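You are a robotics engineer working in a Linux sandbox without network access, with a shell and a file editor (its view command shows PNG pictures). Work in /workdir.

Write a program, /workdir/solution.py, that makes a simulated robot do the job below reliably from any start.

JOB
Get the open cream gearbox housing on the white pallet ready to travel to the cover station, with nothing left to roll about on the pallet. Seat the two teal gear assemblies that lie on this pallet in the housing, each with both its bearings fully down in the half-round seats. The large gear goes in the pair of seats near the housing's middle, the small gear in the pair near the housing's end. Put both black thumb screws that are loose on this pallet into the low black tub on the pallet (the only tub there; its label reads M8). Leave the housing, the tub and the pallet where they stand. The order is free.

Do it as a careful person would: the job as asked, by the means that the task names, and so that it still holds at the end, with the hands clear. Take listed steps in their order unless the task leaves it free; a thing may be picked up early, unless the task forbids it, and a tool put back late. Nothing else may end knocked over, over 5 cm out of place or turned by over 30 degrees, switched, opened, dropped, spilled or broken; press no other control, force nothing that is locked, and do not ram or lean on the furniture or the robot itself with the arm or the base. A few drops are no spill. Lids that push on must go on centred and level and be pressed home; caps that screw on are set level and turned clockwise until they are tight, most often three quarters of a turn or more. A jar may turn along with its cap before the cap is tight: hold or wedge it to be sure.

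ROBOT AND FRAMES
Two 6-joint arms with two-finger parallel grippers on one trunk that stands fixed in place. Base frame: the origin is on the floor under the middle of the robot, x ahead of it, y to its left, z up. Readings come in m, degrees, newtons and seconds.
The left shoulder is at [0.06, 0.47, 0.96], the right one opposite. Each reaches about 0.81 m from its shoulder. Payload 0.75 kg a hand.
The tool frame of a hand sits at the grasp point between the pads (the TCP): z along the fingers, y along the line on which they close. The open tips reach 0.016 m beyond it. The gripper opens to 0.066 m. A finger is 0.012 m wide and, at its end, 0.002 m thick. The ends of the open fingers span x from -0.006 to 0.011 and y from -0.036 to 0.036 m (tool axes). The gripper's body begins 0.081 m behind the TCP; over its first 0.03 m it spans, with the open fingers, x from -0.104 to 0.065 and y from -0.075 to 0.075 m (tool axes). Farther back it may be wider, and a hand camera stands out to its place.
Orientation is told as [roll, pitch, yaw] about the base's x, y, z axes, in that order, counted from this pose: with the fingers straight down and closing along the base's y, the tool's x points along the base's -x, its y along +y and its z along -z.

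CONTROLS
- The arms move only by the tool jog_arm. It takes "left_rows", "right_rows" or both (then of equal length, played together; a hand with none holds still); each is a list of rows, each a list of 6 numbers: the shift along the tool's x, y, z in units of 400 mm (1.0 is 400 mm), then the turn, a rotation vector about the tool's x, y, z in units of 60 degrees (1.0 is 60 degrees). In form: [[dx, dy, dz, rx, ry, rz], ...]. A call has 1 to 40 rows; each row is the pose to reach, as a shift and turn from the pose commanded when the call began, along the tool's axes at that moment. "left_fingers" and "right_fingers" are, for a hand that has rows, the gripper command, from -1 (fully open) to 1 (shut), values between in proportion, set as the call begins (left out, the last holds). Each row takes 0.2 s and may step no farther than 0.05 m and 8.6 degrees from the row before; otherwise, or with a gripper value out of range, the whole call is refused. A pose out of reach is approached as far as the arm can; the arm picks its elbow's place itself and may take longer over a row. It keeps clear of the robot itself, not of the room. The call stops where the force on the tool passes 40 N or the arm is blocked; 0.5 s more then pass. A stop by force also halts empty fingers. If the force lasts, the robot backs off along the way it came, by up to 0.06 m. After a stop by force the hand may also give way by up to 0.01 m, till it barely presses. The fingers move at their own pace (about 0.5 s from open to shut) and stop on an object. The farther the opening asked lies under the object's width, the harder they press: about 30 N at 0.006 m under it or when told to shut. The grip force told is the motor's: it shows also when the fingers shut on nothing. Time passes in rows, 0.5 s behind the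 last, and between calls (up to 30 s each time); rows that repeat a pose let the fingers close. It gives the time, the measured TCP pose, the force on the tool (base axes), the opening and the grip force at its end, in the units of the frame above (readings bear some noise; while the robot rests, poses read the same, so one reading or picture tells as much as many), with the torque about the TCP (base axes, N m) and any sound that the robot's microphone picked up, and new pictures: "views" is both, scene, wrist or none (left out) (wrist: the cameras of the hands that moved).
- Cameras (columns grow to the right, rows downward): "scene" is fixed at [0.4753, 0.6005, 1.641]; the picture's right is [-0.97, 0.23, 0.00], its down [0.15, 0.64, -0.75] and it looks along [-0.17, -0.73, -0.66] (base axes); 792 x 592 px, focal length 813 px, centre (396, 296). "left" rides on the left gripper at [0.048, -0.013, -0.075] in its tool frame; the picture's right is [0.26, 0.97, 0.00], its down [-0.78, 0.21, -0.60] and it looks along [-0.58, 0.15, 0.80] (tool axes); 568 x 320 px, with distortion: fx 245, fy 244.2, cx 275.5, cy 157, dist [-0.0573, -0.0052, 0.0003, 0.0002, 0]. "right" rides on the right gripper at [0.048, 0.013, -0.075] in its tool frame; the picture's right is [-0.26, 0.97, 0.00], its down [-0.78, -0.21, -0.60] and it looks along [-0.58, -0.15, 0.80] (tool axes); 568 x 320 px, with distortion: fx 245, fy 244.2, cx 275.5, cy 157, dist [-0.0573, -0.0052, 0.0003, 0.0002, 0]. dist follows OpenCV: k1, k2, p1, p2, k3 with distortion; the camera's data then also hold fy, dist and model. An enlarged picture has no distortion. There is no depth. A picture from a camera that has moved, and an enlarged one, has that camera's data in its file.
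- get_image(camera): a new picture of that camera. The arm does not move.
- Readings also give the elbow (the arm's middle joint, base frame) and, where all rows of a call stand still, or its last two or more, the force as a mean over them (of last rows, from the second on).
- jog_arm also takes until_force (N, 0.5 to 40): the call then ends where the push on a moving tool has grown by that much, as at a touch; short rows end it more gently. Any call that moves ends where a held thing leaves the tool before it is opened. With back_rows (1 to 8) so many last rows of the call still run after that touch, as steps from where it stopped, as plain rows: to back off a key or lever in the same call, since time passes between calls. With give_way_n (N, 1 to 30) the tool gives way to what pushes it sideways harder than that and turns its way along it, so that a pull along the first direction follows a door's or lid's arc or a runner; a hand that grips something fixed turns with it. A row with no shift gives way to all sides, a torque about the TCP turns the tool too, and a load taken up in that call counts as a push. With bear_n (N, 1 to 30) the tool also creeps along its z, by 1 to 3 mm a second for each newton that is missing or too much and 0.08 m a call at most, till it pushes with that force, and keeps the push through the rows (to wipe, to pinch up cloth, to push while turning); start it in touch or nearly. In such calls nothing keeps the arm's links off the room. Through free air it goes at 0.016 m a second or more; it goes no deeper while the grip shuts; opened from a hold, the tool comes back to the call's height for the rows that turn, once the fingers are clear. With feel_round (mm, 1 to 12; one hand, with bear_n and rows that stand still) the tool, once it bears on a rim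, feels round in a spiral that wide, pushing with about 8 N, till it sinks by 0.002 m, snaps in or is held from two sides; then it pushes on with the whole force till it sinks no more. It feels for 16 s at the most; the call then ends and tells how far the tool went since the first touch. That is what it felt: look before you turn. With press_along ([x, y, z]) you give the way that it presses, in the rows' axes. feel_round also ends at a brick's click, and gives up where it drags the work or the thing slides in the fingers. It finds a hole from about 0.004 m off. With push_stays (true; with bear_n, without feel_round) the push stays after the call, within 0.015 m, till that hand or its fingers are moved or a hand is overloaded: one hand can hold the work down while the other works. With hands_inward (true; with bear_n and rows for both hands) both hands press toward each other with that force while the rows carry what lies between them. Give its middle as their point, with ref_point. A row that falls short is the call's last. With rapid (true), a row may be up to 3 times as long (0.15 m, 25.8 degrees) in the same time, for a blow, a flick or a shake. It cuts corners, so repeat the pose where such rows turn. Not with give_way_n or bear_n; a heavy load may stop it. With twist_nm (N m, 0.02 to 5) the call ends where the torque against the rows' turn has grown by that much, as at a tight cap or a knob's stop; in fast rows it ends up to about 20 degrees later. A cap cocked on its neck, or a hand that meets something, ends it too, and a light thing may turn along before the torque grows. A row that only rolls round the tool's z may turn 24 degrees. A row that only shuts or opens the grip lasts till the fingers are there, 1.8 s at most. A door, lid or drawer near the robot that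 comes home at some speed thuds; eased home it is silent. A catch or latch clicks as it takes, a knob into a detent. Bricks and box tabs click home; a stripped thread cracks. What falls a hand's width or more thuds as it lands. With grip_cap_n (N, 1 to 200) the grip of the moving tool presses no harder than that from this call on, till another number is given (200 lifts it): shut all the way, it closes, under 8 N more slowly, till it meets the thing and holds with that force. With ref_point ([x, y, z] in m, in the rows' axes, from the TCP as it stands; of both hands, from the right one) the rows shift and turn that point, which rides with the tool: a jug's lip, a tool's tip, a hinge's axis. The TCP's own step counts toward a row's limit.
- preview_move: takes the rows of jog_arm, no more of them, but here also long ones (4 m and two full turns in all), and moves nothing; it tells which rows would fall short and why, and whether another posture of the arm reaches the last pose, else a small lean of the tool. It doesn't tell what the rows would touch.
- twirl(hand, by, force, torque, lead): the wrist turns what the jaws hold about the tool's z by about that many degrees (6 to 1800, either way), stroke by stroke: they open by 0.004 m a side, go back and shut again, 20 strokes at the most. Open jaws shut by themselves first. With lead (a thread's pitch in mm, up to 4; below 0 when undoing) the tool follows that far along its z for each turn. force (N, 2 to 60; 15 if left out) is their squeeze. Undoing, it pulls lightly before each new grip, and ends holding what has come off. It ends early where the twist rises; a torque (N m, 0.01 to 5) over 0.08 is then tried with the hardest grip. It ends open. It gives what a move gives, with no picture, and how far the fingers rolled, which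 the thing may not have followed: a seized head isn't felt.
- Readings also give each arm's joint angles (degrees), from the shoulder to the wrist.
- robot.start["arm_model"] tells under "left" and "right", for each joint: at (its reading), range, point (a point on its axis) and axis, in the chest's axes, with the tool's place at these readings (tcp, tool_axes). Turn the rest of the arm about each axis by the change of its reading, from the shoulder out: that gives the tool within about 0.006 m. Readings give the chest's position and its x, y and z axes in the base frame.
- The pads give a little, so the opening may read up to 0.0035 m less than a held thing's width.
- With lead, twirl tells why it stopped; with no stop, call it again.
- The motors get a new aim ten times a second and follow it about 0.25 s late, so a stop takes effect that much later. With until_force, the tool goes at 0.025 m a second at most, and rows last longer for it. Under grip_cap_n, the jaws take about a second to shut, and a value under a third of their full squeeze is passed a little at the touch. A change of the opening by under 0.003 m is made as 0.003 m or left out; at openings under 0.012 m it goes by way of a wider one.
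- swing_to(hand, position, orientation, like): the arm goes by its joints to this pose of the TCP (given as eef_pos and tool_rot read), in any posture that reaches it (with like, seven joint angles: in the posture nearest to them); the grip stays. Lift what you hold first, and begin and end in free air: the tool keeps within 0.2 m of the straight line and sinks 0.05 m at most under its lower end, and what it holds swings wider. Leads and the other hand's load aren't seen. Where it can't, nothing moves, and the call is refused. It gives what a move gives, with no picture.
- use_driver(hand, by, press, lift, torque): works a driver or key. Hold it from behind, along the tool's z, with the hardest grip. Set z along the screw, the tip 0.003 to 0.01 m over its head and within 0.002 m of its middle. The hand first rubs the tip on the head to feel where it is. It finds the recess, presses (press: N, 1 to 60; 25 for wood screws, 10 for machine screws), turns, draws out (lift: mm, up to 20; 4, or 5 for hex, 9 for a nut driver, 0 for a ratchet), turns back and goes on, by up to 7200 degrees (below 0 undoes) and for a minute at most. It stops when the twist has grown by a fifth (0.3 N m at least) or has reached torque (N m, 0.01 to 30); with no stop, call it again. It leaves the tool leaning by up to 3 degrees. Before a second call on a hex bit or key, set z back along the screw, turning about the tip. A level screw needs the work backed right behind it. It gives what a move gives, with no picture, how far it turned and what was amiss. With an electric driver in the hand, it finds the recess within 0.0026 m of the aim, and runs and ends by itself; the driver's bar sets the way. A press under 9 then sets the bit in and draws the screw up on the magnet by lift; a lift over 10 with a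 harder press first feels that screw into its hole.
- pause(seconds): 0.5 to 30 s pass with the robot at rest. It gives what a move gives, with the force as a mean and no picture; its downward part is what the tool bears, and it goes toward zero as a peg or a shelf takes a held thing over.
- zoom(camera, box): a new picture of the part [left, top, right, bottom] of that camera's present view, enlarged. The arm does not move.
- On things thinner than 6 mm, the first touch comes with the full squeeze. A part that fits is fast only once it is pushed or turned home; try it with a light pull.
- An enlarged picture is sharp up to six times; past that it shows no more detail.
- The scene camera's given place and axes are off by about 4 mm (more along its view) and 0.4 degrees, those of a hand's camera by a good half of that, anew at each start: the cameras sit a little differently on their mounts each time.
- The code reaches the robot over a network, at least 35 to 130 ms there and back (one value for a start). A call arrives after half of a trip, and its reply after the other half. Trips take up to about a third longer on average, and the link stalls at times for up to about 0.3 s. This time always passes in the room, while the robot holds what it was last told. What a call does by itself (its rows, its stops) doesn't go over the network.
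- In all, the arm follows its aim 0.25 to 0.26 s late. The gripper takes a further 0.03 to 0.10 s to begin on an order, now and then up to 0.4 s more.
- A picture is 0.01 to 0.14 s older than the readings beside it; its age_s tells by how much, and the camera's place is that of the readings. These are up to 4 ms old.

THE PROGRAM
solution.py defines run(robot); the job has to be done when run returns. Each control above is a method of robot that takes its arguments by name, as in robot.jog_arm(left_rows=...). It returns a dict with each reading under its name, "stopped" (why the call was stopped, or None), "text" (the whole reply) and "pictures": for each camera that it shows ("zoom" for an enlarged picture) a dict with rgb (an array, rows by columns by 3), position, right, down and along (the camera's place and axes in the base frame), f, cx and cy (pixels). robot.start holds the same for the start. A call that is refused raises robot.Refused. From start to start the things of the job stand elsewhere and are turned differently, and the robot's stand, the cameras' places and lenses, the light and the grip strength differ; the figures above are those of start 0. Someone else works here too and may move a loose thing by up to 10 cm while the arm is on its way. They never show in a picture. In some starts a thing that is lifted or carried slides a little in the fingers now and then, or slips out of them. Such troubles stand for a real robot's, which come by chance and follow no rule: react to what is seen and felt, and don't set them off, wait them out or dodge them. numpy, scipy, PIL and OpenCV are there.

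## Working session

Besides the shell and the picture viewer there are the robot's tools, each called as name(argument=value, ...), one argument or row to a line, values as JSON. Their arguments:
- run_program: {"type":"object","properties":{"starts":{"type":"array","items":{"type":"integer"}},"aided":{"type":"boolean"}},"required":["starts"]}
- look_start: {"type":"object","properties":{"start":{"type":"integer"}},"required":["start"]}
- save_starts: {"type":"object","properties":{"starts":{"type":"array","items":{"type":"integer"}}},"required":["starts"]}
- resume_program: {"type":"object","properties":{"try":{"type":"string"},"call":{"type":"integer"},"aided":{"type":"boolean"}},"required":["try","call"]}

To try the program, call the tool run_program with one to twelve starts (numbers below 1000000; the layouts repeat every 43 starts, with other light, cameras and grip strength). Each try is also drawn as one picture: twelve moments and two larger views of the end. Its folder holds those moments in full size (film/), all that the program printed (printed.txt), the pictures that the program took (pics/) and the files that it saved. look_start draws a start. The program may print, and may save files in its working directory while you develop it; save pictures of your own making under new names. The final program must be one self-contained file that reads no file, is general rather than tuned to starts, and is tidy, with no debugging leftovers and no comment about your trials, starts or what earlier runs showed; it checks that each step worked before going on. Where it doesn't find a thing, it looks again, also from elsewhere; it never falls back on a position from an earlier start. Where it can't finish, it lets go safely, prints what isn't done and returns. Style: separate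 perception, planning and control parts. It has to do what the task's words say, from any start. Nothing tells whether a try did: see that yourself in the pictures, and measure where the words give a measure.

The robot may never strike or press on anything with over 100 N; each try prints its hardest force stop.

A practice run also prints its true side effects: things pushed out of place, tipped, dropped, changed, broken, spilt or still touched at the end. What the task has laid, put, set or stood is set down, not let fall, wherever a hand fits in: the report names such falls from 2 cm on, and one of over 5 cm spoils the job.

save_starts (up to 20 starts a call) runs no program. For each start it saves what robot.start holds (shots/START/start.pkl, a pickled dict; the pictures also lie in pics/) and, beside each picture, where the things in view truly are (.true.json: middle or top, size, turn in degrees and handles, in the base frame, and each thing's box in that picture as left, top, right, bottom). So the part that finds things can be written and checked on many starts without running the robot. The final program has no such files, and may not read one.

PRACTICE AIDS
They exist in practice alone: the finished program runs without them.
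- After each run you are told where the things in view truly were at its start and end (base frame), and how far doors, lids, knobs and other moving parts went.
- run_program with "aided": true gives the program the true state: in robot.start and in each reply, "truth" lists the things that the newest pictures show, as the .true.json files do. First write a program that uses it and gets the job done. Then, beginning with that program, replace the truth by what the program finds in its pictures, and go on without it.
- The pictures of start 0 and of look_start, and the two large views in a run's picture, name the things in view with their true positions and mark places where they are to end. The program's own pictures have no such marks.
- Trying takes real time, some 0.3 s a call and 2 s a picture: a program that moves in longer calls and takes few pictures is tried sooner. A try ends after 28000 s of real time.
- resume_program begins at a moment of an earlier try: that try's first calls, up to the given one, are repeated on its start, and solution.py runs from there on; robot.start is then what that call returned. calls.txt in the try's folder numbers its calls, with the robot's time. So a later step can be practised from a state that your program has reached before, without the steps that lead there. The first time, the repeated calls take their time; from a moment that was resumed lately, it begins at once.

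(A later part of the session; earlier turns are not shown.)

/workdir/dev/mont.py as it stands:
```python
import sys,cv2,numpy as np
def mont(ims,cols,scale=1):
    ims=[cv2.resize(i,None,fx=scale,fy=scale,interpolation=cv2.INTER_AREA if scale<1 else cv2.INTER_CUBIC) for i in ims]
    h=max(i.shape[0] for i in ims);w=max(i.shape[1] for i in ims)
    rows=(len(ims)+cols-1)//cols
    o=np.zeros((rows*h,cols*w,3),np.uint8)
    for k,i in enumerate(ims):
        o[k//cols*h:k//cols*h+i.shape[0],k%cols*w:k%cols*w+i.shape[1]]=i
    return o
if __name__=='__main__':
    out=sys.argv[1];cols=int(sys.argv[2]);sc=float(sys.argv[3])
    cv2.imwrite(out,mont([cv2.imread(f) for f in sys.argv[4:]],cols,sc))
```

run_program(
  starts=[4,13],
  aided=true,
)

```text
start 4: the program ran to its end; ended at 398 s after 214 calls; force stops 0; side effects: none; picture: runs/013_start4/film.png
truly, at the start (base frame, m): small gear assembly middle [0.423, 0.128, 0.944], turned 180.0 degrees; near housing's input seat top [0.395, -0.093, 0.974], turned 180.0 degrees; large gear assembly middle [0.573, 0.103, 0.966], turned 180.0 degrees; near housing's output seat top [0.395, -0.027, 0.974], turned 180.0 degrees; thumb screw middle [0.301, 0.019, 0.937], turned 160.0 degrees; parts tub middle [0.56, -0.101, 0.946], turned -4.0 degrees; thumb screw middle [0.292, -0.119, 0.937], turned -91.0 degrees; gearbox housing middle [0.395, -0.04, 0.959], turned 180.0 degrees; input shaft middle [0.427, 0.128, 0.944], turned to -0.0 degrees (shut 0.0, open 360.0); track roller middle [0.31, 0.154, 0.88], turned to 0.0 degrees (shut 0.0, open 360.0); track roller middle [0.31, -0.164, 0.88], turned to 0.0 degrees (shut 0.0, open 360.0); track roller middle [0.31, 0.2, 0.88], turned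 to 0.0 degrees (shut 0.0, open 360.0); track roller middle [0.31, -0.21, 0.88], turned to 0.0 degrees (shut 0.0, open 360.0); track roller middle [0.31, 0.245, 0.88], turned to 0.0 degrees (shut 0.0, open 360.0); track roller middle [0.31, -0.255, 0.88], turned to 0.0 degrees (shut 0.0, open 360.0); workpiece pallet middle [0.473, -0.007, 0.907], turned 180.0 degrees
truly, at the end (base frame, m): small gear assembly middle [0.395, -0.106, 1.009], turned 177.0 degrees; near housing's input seat top [0.395, -0.103, 0.974], turned -180.0 degrees; large gear assembly middle [0.397, -0.037, 0.998], turned -180.0 degrees; thumb screw middle [0.571, -0.092, 0.933], turned -32.0 degrees; parts tub middle [0.56, -0.11, 0.946], turned -4.0 degrees; thumb screw middle [0.526, -0.081, 0.933], turned 170.0 degrees; input shaft middle [0.398, -0.106, 1.01], turned to 153.1 degrees (shut 0.0, open 360.0); output shaft middle [0.395, -0.037, 0.998], turned to 29.7 degrees (shut 0.0, open 360.0); gearbox housing middle [0.395, -0.051, 0.959], turned -180.0 degrees; track roller middle [0.31, -0.164, 0.88], turned to 0.0 degrees (shut 0.0, open 360.0); track roller middle [0.31, -0.21, 0.88], turned to 0.0 degrees (shut 0.0, open 360.0); workpiece pallet middle [0.473, -0.016, 0.907], turned -180.0 degrees; track roller middle [0.31, -0.255, 0.88], turned to 0.0 degrees (shut 0.0, open 360.0); track roller middle [0.31, -0.301, 0.88], turned to 0.0 degrees (shut 0.0, open 360.0); track roller middle [0.31, -0.346, 0.88], turned to 0.0 degrees (shut 0.0, open 360.0); track roller middle [0.636, -0.21, 0.88], turned to 0.0 degrees (shut 0.0, open 360.0)
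truly, parts that move: input shaft turns from 0 (shut) to 360 (open) degrees: -0 at the start, -0 to 153.1 on the way, 153.1 at the end; track roller turns from 0 (shut) to 360 (open) degrees: 0 at the start, -46.5 to 0 on the way, -34.2 at the end; track roller turns from 0 (shut) to 360 (open) degrees: 0 at the start, 0 to 0 on the way, 0 at the end; track roller turns from 0 (shut) to 360 (open) degrees: 0 at the start, 0 to 0 on the way, 0 at the end; track roller turns from 0 (shut) to 360 (open) degrees: 0 at the start, 0 to 0 on the way, 0 at the end; track roller turns from 0 (shut) to 360 (open) degrees: 0 at the start, 0 to 0 on the way, 0 at the end; track roller turns from 0 (shut) to 360 (open) degrees: 0 at the start, 0 to 0 on the way, 0 at the end; track roller turns from 0 (shut) to 360 (open) degrees: -0 at the start, -0 to -0 on the way, -0 at the end
Setback: the small gear is not where it was.
Setback: the small gear is not where it was.
Setback: the small gear is not where it was.
Setback: the small gear is not where it was.
Setback: the small gear is not where it was.
Setback: the small gear is not where it was.
Setback: the small gear is not where it was.
Setback: the small gear is not where it was.
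Setback: the small gear is not where it was.
Setback: the small gear is not where it was.

start 13: the program ran to its end; ended at 242 s after 138 calls; force stops 0; side effects: none; picture: runs/013_start13/film.png
truly, at the start (base frame, m): small gear assembly middle [0.423, 0.178, 0.944], turned 180.0 degrees; near housing's input seat top [0.395, -0.043, 0.974], turned 180.0 degrees; large gear assembly middle [0.573, 0.153, 0.966], turned 180.0 degrees; near housing's output seat top [0.395, 0.023, 0.974], turned 180.0 degrees; thumb screw middle [0.299, 0.097, 0.937], turned 29.0 degrees; parts tub middle [0.563, -0.048, 0.946], turned 144.0 degrees; thumb screw middle [0.299, 0.012, 0.937], turned -63.0 degrees; gearbox cover middle [0.414, -0.668, 1.029], turned -180.0 degrees; gearbox housing middle [0.395, 0.01, 0.959], turned 180.0 degrees; track roller middle [0.31, -0.478, 0.88], turned to 0.0 degrees (shut 0.0, open 360.0); input shaft middle [0.427, 0.178, 0.944], turned to -0.0 degrees (shut 0.0, open 360.0); track roller middle [0.31, -0.433, 0.88], turned to 0.0 degrees (shut 0.0, open 360.0); track roller middle [0.31, -0.524, 0.88], turned to -0.0 degrees (shut 0.0, open 360.0); track roller middle [0.31, -0.387, 0.88], turned to 0.0 degrees (shut 0.0, open 360.0); track roller middle [0.31, 0.204, 0.88], turned to 0.0 degrees (shut 0.0, open 360.0); gearbox housing middle [0.414, -0.668, 0.959], turned 180.0 degrees
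truly, at the end (base frame, m): small gear assembly middle [0.394, -0.044, 0.998], turned -179.0 degrees; large gear assembly middle [0.393, 0.021, 0.998], turned -179.0 degrees; thumb screw middle [0.556, -0.032, 0.941], turned 55.0 degrees; parts tub middle [0.563, -0.05, 0.946], turned 144.0 degrees; thumb screw middle [0.578, -0.025, 0.931], turned -31.0 degrees; gearbox cover middle [0.414, -0.668, 1.029], turned -180.0 degrees; gearbox housing middle [0.414, -0.668, 0.959], turned 180.0 degrees; track roller middle [0.31, -0.524, 0.88], turned to -0.0 degrees (shut 0.0, open 360.0); track roller middle [0.31, -0.478, 0.88], turned to 0.0 degrees (shut 0.0, open 360.0); track roller middle [0.31, -0.433, 0.88], turned to 0.0 degrees (shut 0.0, open 360.0); track roller middle [0.31, -0.387, 0.88], turned to 0.0 degrees (shut 0.0, open 360.0); workpiece pallet middle [0.473, -0.678, 0.907], turned 180.0 degrees; track roller middle [0.31, -0.342, 0.88], turned to 0.0 degrees (shut 0.0, open 360.0); track roller middle [0.31, 0.295, 0.88], turned to 0.0 degrees (shut 0.0, open 360.0); track roller middle [0.31, -0.296, 0.88], turned to 0.0 degrees (shut 0.0, open 360.0); track roller middle [0.31, -0.888, 0.88], turned to 0.0 degrees (shut 0.0, open 360.0)
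truly, parts that move: track roller turns from 0 (shut) to 360 (open) degrees: 0 at the start, 0 to 0 on the way, 0 at the end; input shaft turns from 0 (shut) to 360 (open) degrees: -0 at the start, -0 to 60.6 on the way, 60.6 at the end; track roller turns from 0 (shut) to 360 (open) degrees: 0 at the start, 0 to 0 on the way, 0 at the end; track roller turns from 0 (shut) to 360 (open) degrees: -0 at the start, -0 to -0 on the way, -0 at the end; track roller turns from 0 (shut) to 360 (open) degrees: 0 at the start, 0 to 0 on the way, 0 at the end; track roller turns from 0 (shut) to 360 (open) degrees: 0 at the start, -8.8 to 0.1 on the way, -8.8 at the end; track roller turns from 0 (shut) to 360 (open) degrees: 0 at the start, 0 to 0 on the way, 0 at the end; track roller turns from 0 (shut) to 360 (open) degrees: 0 at the start, 0 to 0 on the way, 0 at the end
```

```bash
cd /workdir && grep -n "" runs/013_start4/log.txt | sed -n '/take small gear/,$p' | cut -c1-210 | head -150
```

```text
66:== take small gear left t126
67:  mv 29 miss [-5.  -5.1 -1.4] 1.1deg |F| 8 sp101 gap 52.1
68:look 14 t134 small 0.83/298 [ 3.   2.3 -5.4] | -large 0.64/46 [ 0.3 -0.3  0.3]  off [-2.4 -1.1  4.9 -0.7  0.7  1.6]  0.4s
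69:  mv  7 miss [ 0.1 -2.8  0.1] 0.6deg |F| 8 sp110 gap 52.1
70:look 15 t137 small 0.79/245 [-0.5 -1.6  0.8] | large 0.77/34 [ 0.3 -1.9  0.5]  off [-1.8  1.1  3.9 -1.4  0.9  1.7]  0.3s
71:  mv  4 miss [-1.  -2.4  1.9] 0.8deg |F| 8 sp113 gap 52.1
72:  mv  2 miss [-0.8 -0.2  0.1] 0.2deg |F| 8 sp117 gap 52.1
73:  settled [-0.8 -0.2  0.1] (2, 2, 2.5)
74:look 16 t140 small 0.77/214 [ 0.3 -0.8  0.5]  off [-1.5  1.4  3.4 -1.6  1.   1.8]  0.2s
75:  settled [-0.2  1.  -0.5] (2.5, 2.5, 3)
76:look 17 t141 *small 0.75/179 [-0.8 -1.7  0.2]  off [-1.4  1.4  3.4 -1.6  1.   1.8] err [ 0.6  1.1 -0.9] 0.2s
77:  mv  4 miss [-1.1  1.6 -3.9] 0.9deg |F|12 sp105 gap 26.9
78:look 18 t143 *small 0.66/161 [-0.2 -0.2  1.8] | -large 0.72/21 [-0.6 -4.8  2.1]  off [-1.8  1.3  3.4 -1.7  1.   1.7] err [0.4 1.1 1. ] 0.2s
79:== put small gear left t143
80:  rest 1.3 [-42.3  -0.8   0.  148.9] [396.  -93.2 998.3] sp39 [ 28.4 224.5 -28.2  28.4 222.8 -29.8]
81:  mv 13 miss [ 1.5 -1.  -1.3] 0.4deg |F| 5 sp33 gap 26.9
82:look 19 t147 *small 0.65/155 [ 0.3 -0.8 -1.7] | housi 0.87/189 [ 0.6  2.  -1.7]  off [-1.6  1.8  6.5 -1.9  1.7  1.9] err [-0.7 -0.4  0.4] 0.3s
83:== set_down small gear left t147
84:  rest 1.4 [-42.3  -0.7   0.  149. ] [396.  -93.2 998.3] sp38 [35.3 63.3 68.5 35.3 65.  68.2]
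85:  mv  6 miss [ 1.9 -0.2 -5.6] 0.5deg |F|34 sp27 gap 26.9
86:look 20 t150 *small 0.67/161 [-0.1  0.  -0. ] | tub 0.96/25 [-0.1 -0.5  0.5] | -housi 0.52/41 [-0.1 -1.4  2. ]  off [-1.1  2.1  6.2 -1.8  2.   2. ] err [-0.8  0.3  0.2] 0.3s
87:  rest 1.4 [-42.3  -0.9   0.  149.1] [396.  -93.2 998.2] sp38 [-0.8  5.9 34.6 -0.8  5.7 33.8]
88:  mv  2 miss [-0.3 -0.3 -7. ] 0.6deg |F| 6 sp28 gap 26.9
89:  mv  1 miss [-1.3 -0.2 -0.5] 0.5deg |F|22 sp28 gap 26.9
90:  mv  1 miss [-0.6 -0.8  1.8] 0.5deg |F|22 sp28 gap 26.9
91:  settled [-0.6 -0.7  1.7] (0.8, 2, 3)
92:  mv  2 miss [0.4 0.8 2.2] 0.9deg |F|34 sp32 gap 26.9
93:  settled [0.4 0.8 2.2] (1.2, 2, 3)
94:  mv  2 miss [ 0.7 -1.3 11.4] 1.0deg |F| 9 sp32 gap 26.9
95:  mv  2 miss [-1.6 -1.   3.9] 0.5deg |F|11 sp34 gap 27.4
96:  settled [-1.6 -1.   3.9] (2, 2, 3)
97:  mv  2 miss [ 0.7  1.9 -3.5] 0.4deg |F| 7 sp39 gap 26.9
98:  settled [ 0.7  1.9 -3.5] (2, 2, 3)
99:  mv  1 miss [ 2.8 -0.3  0.4] 0.3deg |F|30 sp37 gap 26.9
100:look 21 t157 -*small 0.22/69 [ -0.8 -19.4 -10.8] | -housi 0.22/24 [-1.  -3.7  1.1]  off [-0.5  2.2  6.2 -1.8  2.   2.2] err [ -1.4   3.3 -23.3] 0.4s
101:  mv  2 miss [-0.9 -1.4  5.7] 0.4deg |F|32 sp30 gap 38.9
102:  mv  1 miss [ 2.2  3.5 -6.5] 0.8deg |F|13 sp34 gap 38.9
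103:  mv  1 miss [1.6 0.1 3.2] 0.3deg |F|32 sp31 gap 38.9
104:  mv  6 miss [-0.1  2.1  4. ] 0.4deg |F|31 sp37 gap 38.9
105:look 22 t164 -tub 0.56/9 [ 1.  -3.   8.2] | -housi 0.78/247 [-0.3 -8.8  0.3] | -small 0.52/175 [-2.6 -9.9  9.3]  off [-1.1  2.2  6.1 -1.9  2.   2. ]  0.3s
106:  mv  6 miss [0.7 2.1 9.2] 0.6deg |F|11 sp32 gap 65.8
107:look 23 t167 tub 0.93/41 [-2.9 -0.7 -4.3] | -housi 0.90/360 [ 1.5 -6.  -3. ] | small 0.63/214 [ -1.6 -10.    8.6]  off [-0.6  4.3  3.4 -1.3  1.7  2.1]  0.5s
108:  mv  9 miss [ 1.8 -2.4  2. ] 0.6deg |F|33 sp30 gap 65.8
109:look 24 t170 tub 0.85/28 [-0.1 -0.5  0.2] | housi 0.95/242 [ 1.7 -5.4 -1.7] | small 0.59/149 [0.6 2.2 0.9]  off [-2.   9.4  5.3 -1.7  1.9  1.9]  0.3s
110:  mv 34 miss [ 1.7  6.1 -3.7] 1.4deg |F|14 sp183 gap 65.8
111:truth-belief small gear [-0.1 -8.1  2.7]
112:truth-belief large gear [  0.7 -15.4  -0.3]
113:truth-belief tub [ -1.5 -11.2   0.4]
114:  bearings [ 2.7 -1.6 -0.7  1.3 -3.9 14.8] False
115:== take large gear left t179
116:  mv 29 miss [-3.1 -1.6 -3.4] 1.0deg |F| 7 sp53 gap 65.8
117:look 25 t186 large 0.76/305 [-2.7 -8.  -0.8] | housi 0.94/149 [ 0.2  0.1 -2.1]  off [ 0.6 13.5  7.  -2.4  1.   2.5]  0.3s
118:  mv  7 miss [-1.1 -2.3 -0.6] 0.5deg |F|26 sp46 gap 65.8
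119:look 26 t189 large 0.73/238 [ 0.2 -1.5 -0.5] | housi 1.00/85 [-0.2 -0.1  0.3]  off [ 1.  13.9  7.2 -2.4  1.   2.5]  0.3s
120:  mv  4 miss [-1.3 -3.4 -0.6] 0.6deg |F|28 sp41 gap 65.8
121:  mv  1 miss [-1.4 -0.  -0.1] 0.6deg |F|14 sp41 gap 65.8
122:  settled [-1.6  0.1  1.1] (2, 2, 2.5)
123:look 27 t192 large 0.66/165 [ 0.2 -0.  -0.2] | housi 1.00/29 [0.  0.1 0.1]  off [ 1.2 14.   7.3 -2.3  1.1  2.6]  0.3s
124:  settled [-0.7  0.2  1.3] (2.5, 2.5, 3)
125:look 28 t193 *large 0.71/164 [-2.1  0.1  0.6] | housi 1.00/26 [ 0.  -0.   0.1]  off [ 1.2 14.   7.3 -2.3  1.1  2.6] err [-1.3 -1.2  0.3] 0.3s
126:  mv  4 miss [-0.5 -0.4  0.2] 0.5deg |F|15 sp30 gap 23.8
127:look 29 t195 *large 0.70/163 [ 0.3 -0.5 -1. ] | housi 1.00/133 [-0.2 -0.7 -0. ]  off [ 0.8 14.2  8.  -2.4  0.9  2.3] err [-0.4 -2.  -0.7] 0.3s
128:== put large gear left t195
129:  rest 0.3 [-40.8  -1.5   0.  146.2] [395.7 -27.1 998.3] sp62 [177.6 127.5  -4.2 177.7 123.5  -3.2]
130:  mv 15 miss [ 2.  -0.2  0.3] 0.6deg |F|35 sp34 gap 23.8
131:look 30 t200 -*large 0.52/120 [0.3 0.1 0.5] | tub 0.86/25 [0.5 0.4 0.6] | housi 0.89/147 [0.6 1.1 0.2] | small 0.70/133 [-0.7  0.4 -0.4]  off [-1.1 11.2  6.  -2.4  1.9  1.6] err [-0.3 -0.6 -0.9] 0.7s
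132:== set_down large gear left t200
133:  rest 0.3 [-40.9  -1.4   0.  146.2] [395.7 -27.1 998.3] sp63 [ 4.7  6.3 70.   4.7  5.6 70.2]
134:  mv  6 miss [2.  1.5 0.6] 0.4deg |F|34 sp45 gap 23.8
135:look 31 t203 -*large 0.49/114 [0.3 0.  0.3] | housi 0.81/95 [ 0.2 -0.1  0.1] | small 0.63/115 [-0.1  0.1  0.3]  off [-0.8 11.3  5.7 -2.4  2.   1.9] err [ 0.   0.4 -0.4] 0.6s
136:  rest 0.3 [-40.9  -1.4   0.  146.2] [395.7 -27.1 998.3] sp63 [ 3.   2.1 40.6  3.   1.6 40.5]
137:  mv  2 miss [ 0.5 -0.1  2.6] 0.4deg |F|33 sp50 gap 23.8
138:  settled [ 0.5 -0.1  2.6] (0.8, 2, 3)
139:  mv  2 miss [2.  1.  2.3] 0.8deg |F|32 sp57 gap 23.8
140:  mv  1 miss [-1.   0.6 -0.2] 0.3deg |F|18 sp57 gap 23.8
141:  settled [-1.2  1.1  1.2] (1.2, 2, 3)
142:  mv  2 miss [0.2 0.4 1.8] 0.1deg |F| 9 sp58 gap 23.8
143:  settled [0.2 0.4 1.8] (2, 2, 3)
144:  mv  2 miss [ 0.1 -1.8 -0.4] 0.2deg |F| 9 sp62 gap 23.8
145:  settled [ 0.1 -1.8 -0.4] (2, 2, 3)
146:  mv  1 miss [-0.2 -0.6  1. ] 0.3deg |F|30 sp63 gap 23.8
147:look 32 t209 *large 0.57/131 [-0.1  0.5 -0.7] | housi 0.73/77 [-0.6  0.4  0.2] | -small 0.25/32 [-1.7 -0.4  1.2]  off [ 0.5 11.3  5.6 -2.3  2.   2.2] err [-0.2 -0.2 -1.7] 0.4s
148:  mv  2 miss [-1.3 -0.2  2.7] 0.5deg |F|10 sp59 gap 35.8
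149:  mv  6 miss [-1.4 -0.4  7.4] 0.8deg |F|24 sp61 gap 35.8
150:look 33 t215 housi 0.94/283 [ 0.   0.6 -0.5] | -small 0.28/63 [-1.4  0.6 -0.5] | large 0.64/181 [ 0.7 -0.6 -0.3]  off [-0.3 10.8  6.1 -2.4  2.   1.9]  0.7s
151:  mv  6 miss [ 0.9  1.1 -2.1] 0.4deg |F|31 sp34 gap 65.8
152:look 34 t218 housi 0.91/315 [ 0.3 -0.2  0.3] | -small 0.41/120 [-2.  -0.5  0.7] | large 0.60/187 [-0.2 -0.2 -0.2]  off [-1.1 10.7  6.  -2.4  2.   1.6]  0.5s
153:  mv 33 miss [-2.   1.8 -6.7] 1.9deg |F|14 sp191 gap 65.8
154:truth-belief small gear [ -2.9 -10.6   3.6]
155:truth-belief large gear [-0.1 -9.6  1.8]
156:truth-belief tub [ -1.5 -10.7   0.5]
157:  bearings [ 1.4 -0.3 -2.3  1.4 -0.3 -2.1] True
158:  bearings [ 2.5 -1.3 -0.8  1.  -3.4 15.1] False
159:== take small gear right t227
160:  mv 30 miss [-0.  -4.1 -1.6] 0.6deg |F|17 sp102 gap 52.4
161:look 35 t234 tub 0.71/90 [ 0.1 -0.2 -0.4] | housi 0.76/168 [-1.6 -9.3 -1.4] | -small 0.48/187 [-1.6 -1.   0.4] | large 0.65/92 [-0.5  0.9  0.6]  off [ 1.8 12.4 -0.3 -0.6 -2.3 -1.6]  0.7s
162:!! Setback: the small gear is not where it was.
163:  mv  6 miss [-1.1  2.2 -5.3] 0.3deg |F|20 sp77 gap 52.4
164:  mv  1 miss [ 0.4 -1.  -0.9] 0.4deg |F|17 sp75 gap 52.4
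165:  mv 30 miss [ 1.1 -2.5 -7.3] 0.5deg |F|12 sp186 gap 52.4
166:truth-belief large gear [ -0.1 -10.    1.5]
167:truth-belief tub [ -1.8 -11.1   0.8]
168:  bearings [ 1.2  0.2 -1.9  1.2 -0.1 -1.9] True
169:  bearings [ -1.4 -10.2  10.8  -1.6 -15.5  10.8] False
170:== take small gear right t246
171:  mv 30 miss [1.5 1.5 0. ] 0.6deg |F|17 sp85 gap 52.4
172:look 36 t254 -tub 0.64/42 [0.3 0.5 0.3] | housi 0.82/139 [ 0.4 -0.4  0.5] | -large 0.56/62 [0.  0.6 0.4] | -small 0.38/144 [-1.3 11.  -0.5]  off [ 1.9 11.9 -3.1 -1.1 -2.1 -2. ]  0.6s
173:!! Setback: the small gear is not where it was.
174:  mv  6 miss [-0.2 -1.4 -0.5] 0.5deg |F|21 sp62 gap 52.4
175:  mv 30 miss [-0.2 -2.  -5. ] 0.7deg |F|11 sp183 gap 52.4
176:truth-belief large gear [ -0.1 -10.    1.5]
177:truth-belief tub [ -1.8 -11.1   0.8]
178:  bearings [ 1.2  0.2 -1.9  1.2 -0.1 -1.9] True
179:  bearings [ -1.4 -10.2  10.8  -1.6 -15.5  10.8] False
180:== take small gear right t264
181:  mv 30 miss [2.2 3.5 2. ] 0.9deg |F|19 sp84 gap 52.4
182:look 37 t271 -tub 0.67/46 [0.2 0.6 0.1] | housi 0.80/135 [0.4 0.1 0.1] | -large 0.61/74 [0.2 0.7 0.4] | -small 0.36/142 [-1.1 11.1 -0.4]  off [ 1.7 11.9 -3.  -1.1 -2.1 -2. ]  0.5s
183:!! Setback: the small gear is not where it was.
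184:  mv  6 miss [ 0.5 -0.5  0.1] 0.3deg |F|18 sp56 gap 52.4
185:  mv 30 miss [ 0.1 -2.1 -3.4] 0.6deg |F|11 sp182 gap 52.4
186:truth-belief large gear [ -0.  -10.    1.5]
187:truth-belief tub [ -1.8 -11.1   0.8]
188:  bearings [ 1.2  0.2 -1.9  1.2 -0.1 -2. ] True
189:  bearings [ -1.4 -10.2  10.8  -1.6 -15.5  10.8] False
190:== take small gear right t281
191:  mv 30 miss [ 0.5 -0.7 -0.8] 0.7deg |F|15 sp87 gap 52.4
192:look 38 t289 -tub 0.63/42 [0.1 0.4 0.1] | housi 0.78/133 [-0.3 -0.1  0.1] | -large 0.55/55 [-0.1  0.6  0.3] | -small 0.38/144 [-1.7 10.4 -0.3]  off [ 1.8 11.9 -3.1 -1.2 -2.1 -2. ]  0.5s
193:!! Setback: the small gear is not where it was.
194:  mv  6 miss [-0.2  0.7 -0. ] 0.4deg |F|22 sp62 gap 52.4
195:  mv 30 miss [ 1.  -2.2 -5.4] 0.7deg |F|11 sp183 gap 52.4
196:truth-belief large gear [ -0.  -10.    1.5]
197:truth-belief tub [ -1.8 -11.1   0.8]
198:  bearings [ 1.2  0.2 -1.9  1.2 -0.1 -2. ] True
199:  bearings [ -1.4 -10.2  10.8  -1.6 -15.5  10.8] False
200:== take small gear right t299
201:  mv 30 miss [0.6 1.6 0.6] 0.6deg |F|17 sp85 gap 52.4
202:look 39 t307 -tub 0.65/43 [0.2 0.5 0.2] | housi 0.82/140 [-0. -0.  0.] | large 0.63/69 [-0.   0.6  0.4] | -small 0.36/135 [-1.6 10.1 -0. ]  off [ 1.7 11.9 -3.2 -1.2 -2.1 -2. ]  0.6s
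203:!! Setback: the small gear is not where it was.
204:  mv  6 miss [ 0.2 -0.4 -0. ] 0.5deg |F|21 sp59 gap 52.4
205:  mv 30 miss [ 1.  -2.2 -4.9] 0.9deg |F|12 sp182 gap 52.4
206:truth-belief large gear [ -0.  -10.2   1.4]
207:truth-belief tub [ -1.8 -11.1   0.8]
208:  bearings [ 1.2  0.4 -1.8  1.2  0.2 -1.8] True
209:  bearings [ -1.4 -10.2  10.8  -1.6 -15.5  10.8] False
210:== take small gear right t317
211:  mv 30 miss [3.2 1.3 0.5] 0.8deg |F|17 sp84 gap 52.4
212:look 40 t325 -tub 0.66/45 [0.2 0.3 0.2] | housi 0.72/125 [ 0.1 -0.3 -0. ] | large 0.64/72 [-0.1  0.3  0.2] | -small 0.34/136 [-2.6  9.9  0.5]  off [ 1.6 12.  -3.2 -1.2 -2.1 -2. ]  0.6s
213:!! Setback: the small gear is not where it was.
214:  mv  6 miss [-0.6  1.4 -0.1] 0.6deg |F|22 sp56 gap 52.4
215:  mv 30 miss [ 0.8 -2.  -7. ] 0.8deg |F| 7 sp184 gap 52.4
```

```bash
cd /workdir && python dev/mont.py /tmp/m1.jpg 3 0.62 runs/013_start4/v{19,20,21,22,23,30,32,34,36}.jpg; sed -n '/take small gear/,$p' runs/013_start13/log.txt | cut -c1-200 | grep -v "rest" | head -90
```

```text
== take small gear left t136
  mv 28 miss [-1.9 -2.4 -0.7] 0.8deg |F| 7 sp113 gap 52.0
look 14 t144 small 0.78/294 [-2.7  2.7 -3.5] | -large 0.65/49 [-0.1 -0.1  0. ]  off [ 0.4 -2.1  3.3 -0.4 -1.   2.3]  0.4s
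  mv  7 miss [-1.1 -1.4 -1.1] 0.2deg |F| 8 sp124 gap 52.0
look 15 t146 small 0.80/258 [ 0.3 -0.6  0.6] | large 0.81/26 [ 0.3 -0.5  0.3]  off [ 0.6 -1.   2.5 -0.5 -1.1  2. ]  0.2s
  mv  4 miss [-0.4 -1.2  0.2] 0.4deg |F| 8 sp130 gap 52.0
  mv  1 miss [-0.1 -0.3  0.7] 0.1deg |F| 6 sp132 gap 52.0
  settled [-0.1 -0.3  0.7] (2, 2, 2.5)
look 16 t149 small 0.71/180 [ 0.5 -0.1  0.2]  off [ 0.7 -1.   2.4 -0.6 -1.2  2. ]  0.2s
  settled [-0.2  0.4 -0. ] (2.5, 2.5, 3)
look 17 t150 *small 0.71/171 [-0.4 -1.7  0.6]  off [ 0.7 -1.   2.4 -0.6 -1.1  2. ] err [ 1.4  0.2 -0.2] 0.2s
  mv  4 miss [-0.4  0.1 -2. ] 0.4deg |F|11 sp121 gap 27.0
look 18 t152 *small 0.74/184 [-0.  -0.2  0. ] | large 0.79/33 [-1.3 -1.5  1.6]  off [ 1.7  0.1  1.2 -0.4 -1.1  2. ] err [ 2.3  0.8 -1.7] 0.2s
== put small gear left t152
  mv 18 miss [ 0.8 -0.3 -4.1] 0.8deg |F| 4 sp33 gap 27.0
look 19 t158 *small 0.59/144 [ 0.  -0.   0.3] | tub 0.79/31 [ 0.1  0.6 -0.7] | housi 0.93/212 [ 3.3  1.9 -2.8]  off [-1.6 -1.4  4.9 -1.7 -0.2  2.1] err [ 0.  -0.7  0.5] 0.3s
== set_down small gear left t158
  mv  6 miss [-1.6  0.   0.4] 0.3deg |F|29 sp30 gap 27.0
look 20 t160 *small 0.63/152 [-0.1 -0.  -0.3] | housi 0.87/78 [ 0.3  0.3 -0.2]  off [-2.2 -1.8  5.6 -1.8 -0.   2. ] err [ 0.2 -0.3 -0.9] 0.2s
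  mv  2 miss [-0.8 -0.1 -4.9] 0.6deg |F|30 sp35 gap 27.0
  mv  1 miss [-1.9 -0.1  0.8] 0.1deg |F|12 sp36 gap 27.0
  mv  1 miss [3.1 0.4 4.9] 0.8deg |F|11 sp34 gap 27.0
  mv  1 miss [-3.1  2.1 -5.4] 0.8deg |F|11 sp37 gap 27.0
  mv  1 miss [-0.5  0.5  1.9] 0.2deg |F|24 sp35 gap 27.0
  settled [-0.5  0.5  1.9] (0.8, 2, 3)
  mv  2 miss [-0.  -3.1  5.4] 0.8deg |F|26 sp37 gap 27.0
  mv  1 miss [ 1.3  0.1 -0.1] 0.4deg |F|30 sp40 gap 27.0
  settled [ 1.3  0.1 -0.1] (1.2, 2, 3)
  mv  2 miss [-0.1 -2.2  4.5] 0.8deg |F|29 sp42 gap 27.0
  mv  1 miss [-1.5 -0.  -0.1] 0.2deg |F|17 sp43 gap 27.0
  settled [-1.5 -0.  -0.1] (2, 2, 3)
  mv  2 miss [ 1.  -0.5  0.2] 0.4deg |F|18 sp47 gap 27.0
  settled [ 1.  -0.5  0.2] (2, 2, 3)
  mv  1 miss [-0.6  1.   1.2] 0.8deg |F| 7 sp48 gap 27.0
look 21 t170 -*small 0.52/124 [-0.2  0.1 -0.6] | housi 0.79/81 [-0.2  1.6 -0.4]  off [-1.8 -3.   5.6 -1.5 -0.2  1.9] err [ 0.7  0.5 -0.8] 0.3s
  mv  2 miss [-0.3 -0.5  2.2] 0.3deg |F|26 sp41 gap 39.0
  mv  6 miss [-1.8 -0.1  9.9] 0.8deg |F|10 sp39 gap 39.0
look 22 t176 housi 0.93/297 [-1.3  0.4 -0.5] | small 0.60/186 [-0.1 -0.4 -0.8]  off [-1.2 -2.9  6.1 -1.6 -0.3  1.7]  0.4s
  mv  5 miss [-2.2  0.1  9.4] 0.9deg |F| 9 sp33 gap 66.0
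look 23 t179 housi 0.93/343 [0.  0.3 0. ] | small 0.61/175 [ 0.   0.1 -0.3]  off [-1.5 -2.9  6.2 -1.8 -0.3  1.6]  0.2s
  mv 32 miss [ 1.5  4.  -2.9] 0.7deg |F|12 sp184 gap 66.0
truth-belief small gear [-0.6  0.3  1.5]
truth-belief large gear [-1.6 -1.6 -0.6]
truth-belief tub [-0.1 -0.4  0.2]
  bearings [-0.5 -0.5 -1.2 -0.5 -0.4 -2.2] True
== take large gear left t187
  mv 28 miss [-1.5 -4.4  3.1] 1.2deg |F|10 sp43 gap 52.0
look 24 t195 large 0.75/287 [-1.4 -4.2  3.5] | housi 0.92/146 [-1.   1.8  0.8]  off [ 2.5 -0.8  1.5  0.3  0.   2.3]  0.2s
  mv  7 miss [ 0.3 -1.6  0.4] 0.3deg |F|24 sp42 gap 52.0
look 25 t198 large 0.67/223 [ 0.5 -0.4  0.3] | housi 0.93/69 [0.2 0.  0.4]  off [ 2.3 -1.   1.4  0.3 -0.1  2.2]  0.3s
  mv  4 miss [-0.2 -2.  -0.7] 0.3deg |F| 5 sp42 gap 52.0
  mv  1 miss [ 0.4 -0.5  0.2] 0.4deg |F| 4 sp43 gap 52.0
  settled [ 0.4 -0.5  0.2] (2, 2, 2.5)
look 26 t200 large 0.71/192 [ 0.3 -0.2  0.2] | -housi 0.85/22 [ 0.1  0.3 -0.4]  off [ 2.2 -0.9  1.3  0.3 -0.1  2.2]  0.3s
  settled [ 0.4 -0.7 -1.1] (2.5, 2.5, 3)
look 27 t202 *large 0.71/178 [-0.4  0.2  0.6]  off [ 2.2 -0.9  1.3  0.3 -0.1  2.2] err [-0.6  1.5  0.9] 0.2s
  mv  4 miss [-0.2  0.8  0. ] 0.5deg |F|11 sp34 gap 23.8
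look 28 t204 *large 0.65/164 [0.1 0.1 0.4] | housi 1.00/113 [ 0.6  0.2 -0.4]  off [ 1.7 -1.7  2.1  0.1 -0.1  2.1] err [-1.3  1.   1.3] 0.3s
== put large gear left t204
  mv 15 miss [-1.   1.1  3.8] 0.2deg |F|28 sp33 gap 23.8
look 29 t209 *large 0.56/139 [-0.2 -0.1 -0.9] | tub 0.78/68 [ 0.9 -1.3  0.9] | housi 0.92/166 [-0.4  0.4 -1.3] | -small 0.56/107 [-0.4 -0.1  0.2]  off [-0.6 -3.1  5.3 -1.2 -0.4  1.9] err [-1.3  0.3 -0
== set_down large gear left t209
  mv  8 miss [-0.3  1.2 -4.5] 0.5deg |F|25 sp71 gap 23.8
look 30 t212 *large 0.57/140 [0.6 0.2 0.3] | housi 0.81/87 [ 0.2 -0.2 -0. ] | small 0.61/119 [-0.  -0.6  0.5]  off [-0.2 -2.4  4.9 -1.2 -0.4  1.9] err [0.3 0.7 0.2] 0.6s
  mv  1 miss [-1.3  0.8 -2.8] 0.6deg |F|26 sp76 gap 23.8
  mv  1 miss [ 0.1  1.  -1.7] 0.3deg |F|25 sp78 gap 23.8
  settled [ 0.1  0.8 -3. ] (0.8, 2, 3)
  mv  1 miss [ 0.1  0.5 -3.1] 0.5deg |F| 5 sp82 gap 23.8
  mv  1 miss [-0.5 -0.2 -1.3] 0.1deg |F| 3 sp83 gap 23.8
  settled [-0.5 -0.3 -2.9] (1.2, 2, 3)
  mv  1 miss [ 0.2  0.6 -1.8] 0.4deg |F| 5 sp85 gap 23.8
  settled [ 0.2  0.6 -1.8] (2, 2, 3)
  mv  1 miss [-0.7 -0.9  0.1] 0.2deg |F| 8 sp89 gap 23.8
  settled [-0.7 -0.9  0.1] (2, 2, 3)
  mv  1 miss [-0.2 -2.   2.1] 0.7deg |F|12 sp90 gap 23.8
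look 31 t219 -*large 0.53/127 [ 0.3 -0.5 -2.8] | housi 0.78/71 [ 0.4 -1.5  0.2] | -small 0.57/60 [ 0.4 -0.9  1. ]  off [-0.1 -1.2  4.5 -1.2 -0.4  1.9] err [ 0.4 -1.1 -0.4] 0.6s
  mv  2 miss [2.9 0.1 5.4] 0.7deg |F| 7 sp81 gap 35.7
  mv  1 miss [-0.3 -1.2  2.1] 0.8deg |F|19 sp84 gap 35.7
  mv  6 miss [0.5 1.5 5.7] 0.7deg |F| 9 sp84 gap 35.7
look 32 t226 tub 0.81/29 [-0.3 -0.5 -0.1] | housi 0.92/257 [-0.2 -0.7 -0. ] | -small 0.52/103 [-0.1 -0.3  0. ] | -large 0.52/156 [-0.2 -0.1 -2.7]  off [-0.1 -0.4  4.7 -1.1 -0.4  1.9]  0.9s
  mv  8 miss [-0.6  0.2  2.8] 0.8deg |F|27 sp34 gap 65.8
look 33 t230 tub 0.77/54 [ 0.8 -0.3  0.5] | housi 0.89/303 [ 0.   0.1 -0. ] | -small 0.48/148 [-0.3 -0.1 -0.1] | -large 0.53/188 [-0.5  0.2  2.1]  off [-0.9 -1.3  5.5 -1.4 -0.2  1.8]  0.9s
  mv 10 miss [-1.1  2.7  8.6] 0.9deg |F| 7 sp33 gap 65.8
look 34 t234 tub 0.78/80 [-0.  -0.4 -0.2] | housi 0.92/401 [-0.7  0.3 -0.2] | -small 0.54/171 [-0.  -0.2 -0. ] | large 0.55/206 [-0.7  0.3 -0.6]  off [-0.4 -1.1  5.4 -1.4 -0.2  1.9]  0.9s
  mv 31 miss [ 0.1  4.5 -4.6] 0.9deg |F| 8 sp188 gap 65.8
truth-belief small gear [-0.8 -0.8  1.7]
truth-belief large gear [-1.  -1.8  0.9]
truth-belief tub [-0.9 -0.9  0.1]
  bearings [-0.9 -0.3 -1.2 -0.9 -0.5 -0.8] True
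  bearings [-0.6 -0.4 -1.2 -0.6 -0.6 -1.9] True
```

View /tmp/m1.jpg

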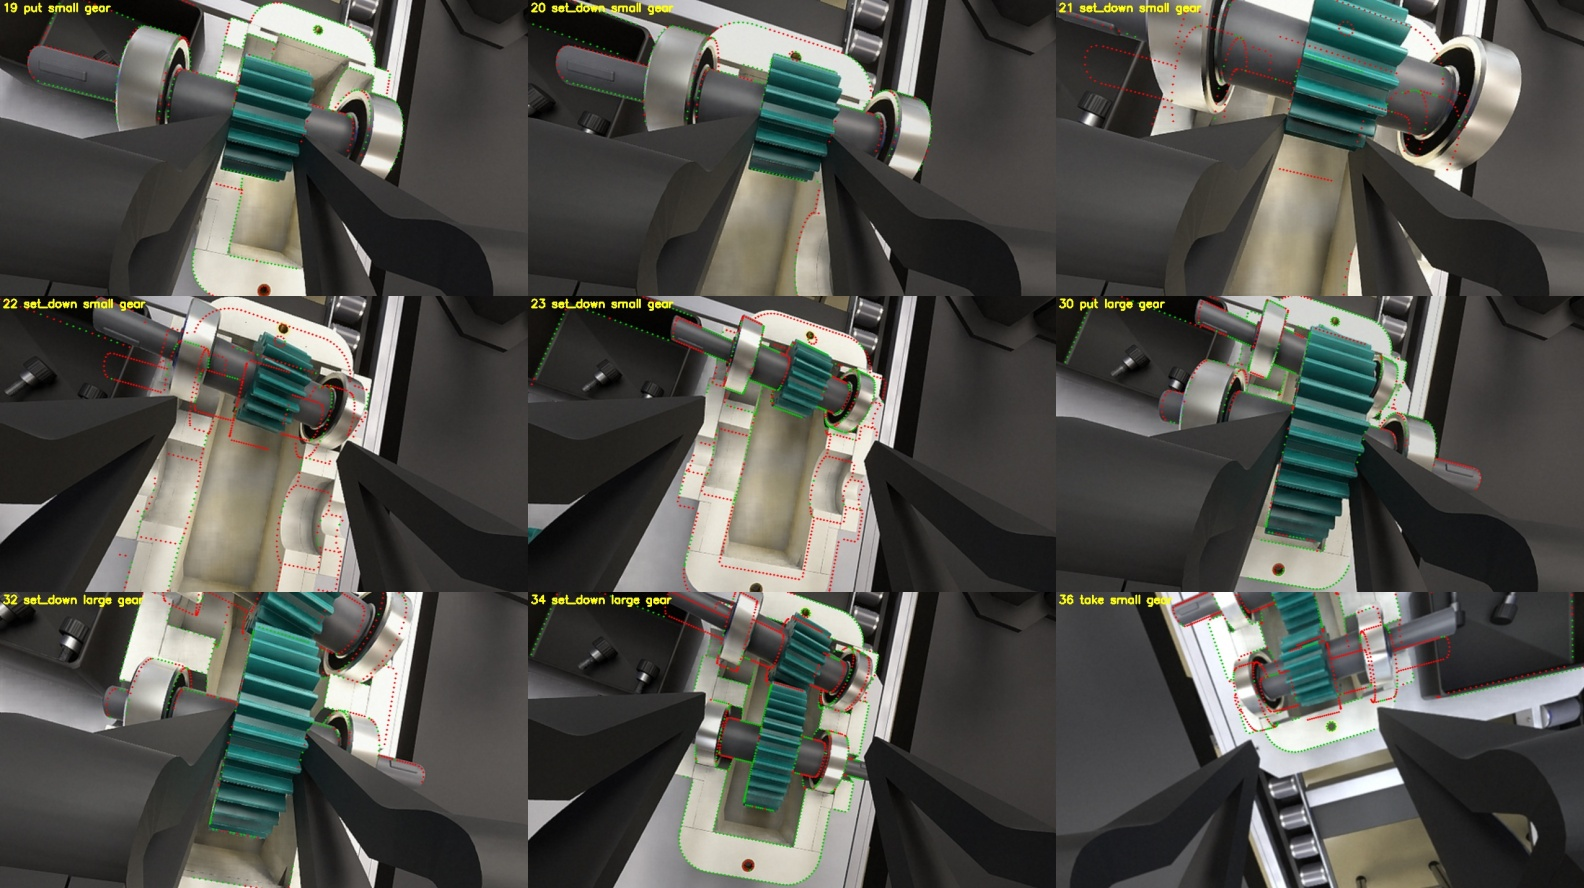

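```bash
cd /workdir && python dev/mont.py /tmp/m1.jpg 2 1.0 runs/013_start4/v{19,20}.jpg runs/013_start13/v{19,20}.jpg runs/013_start4/v{22,24}.jpg
```

```text
(no output)
```

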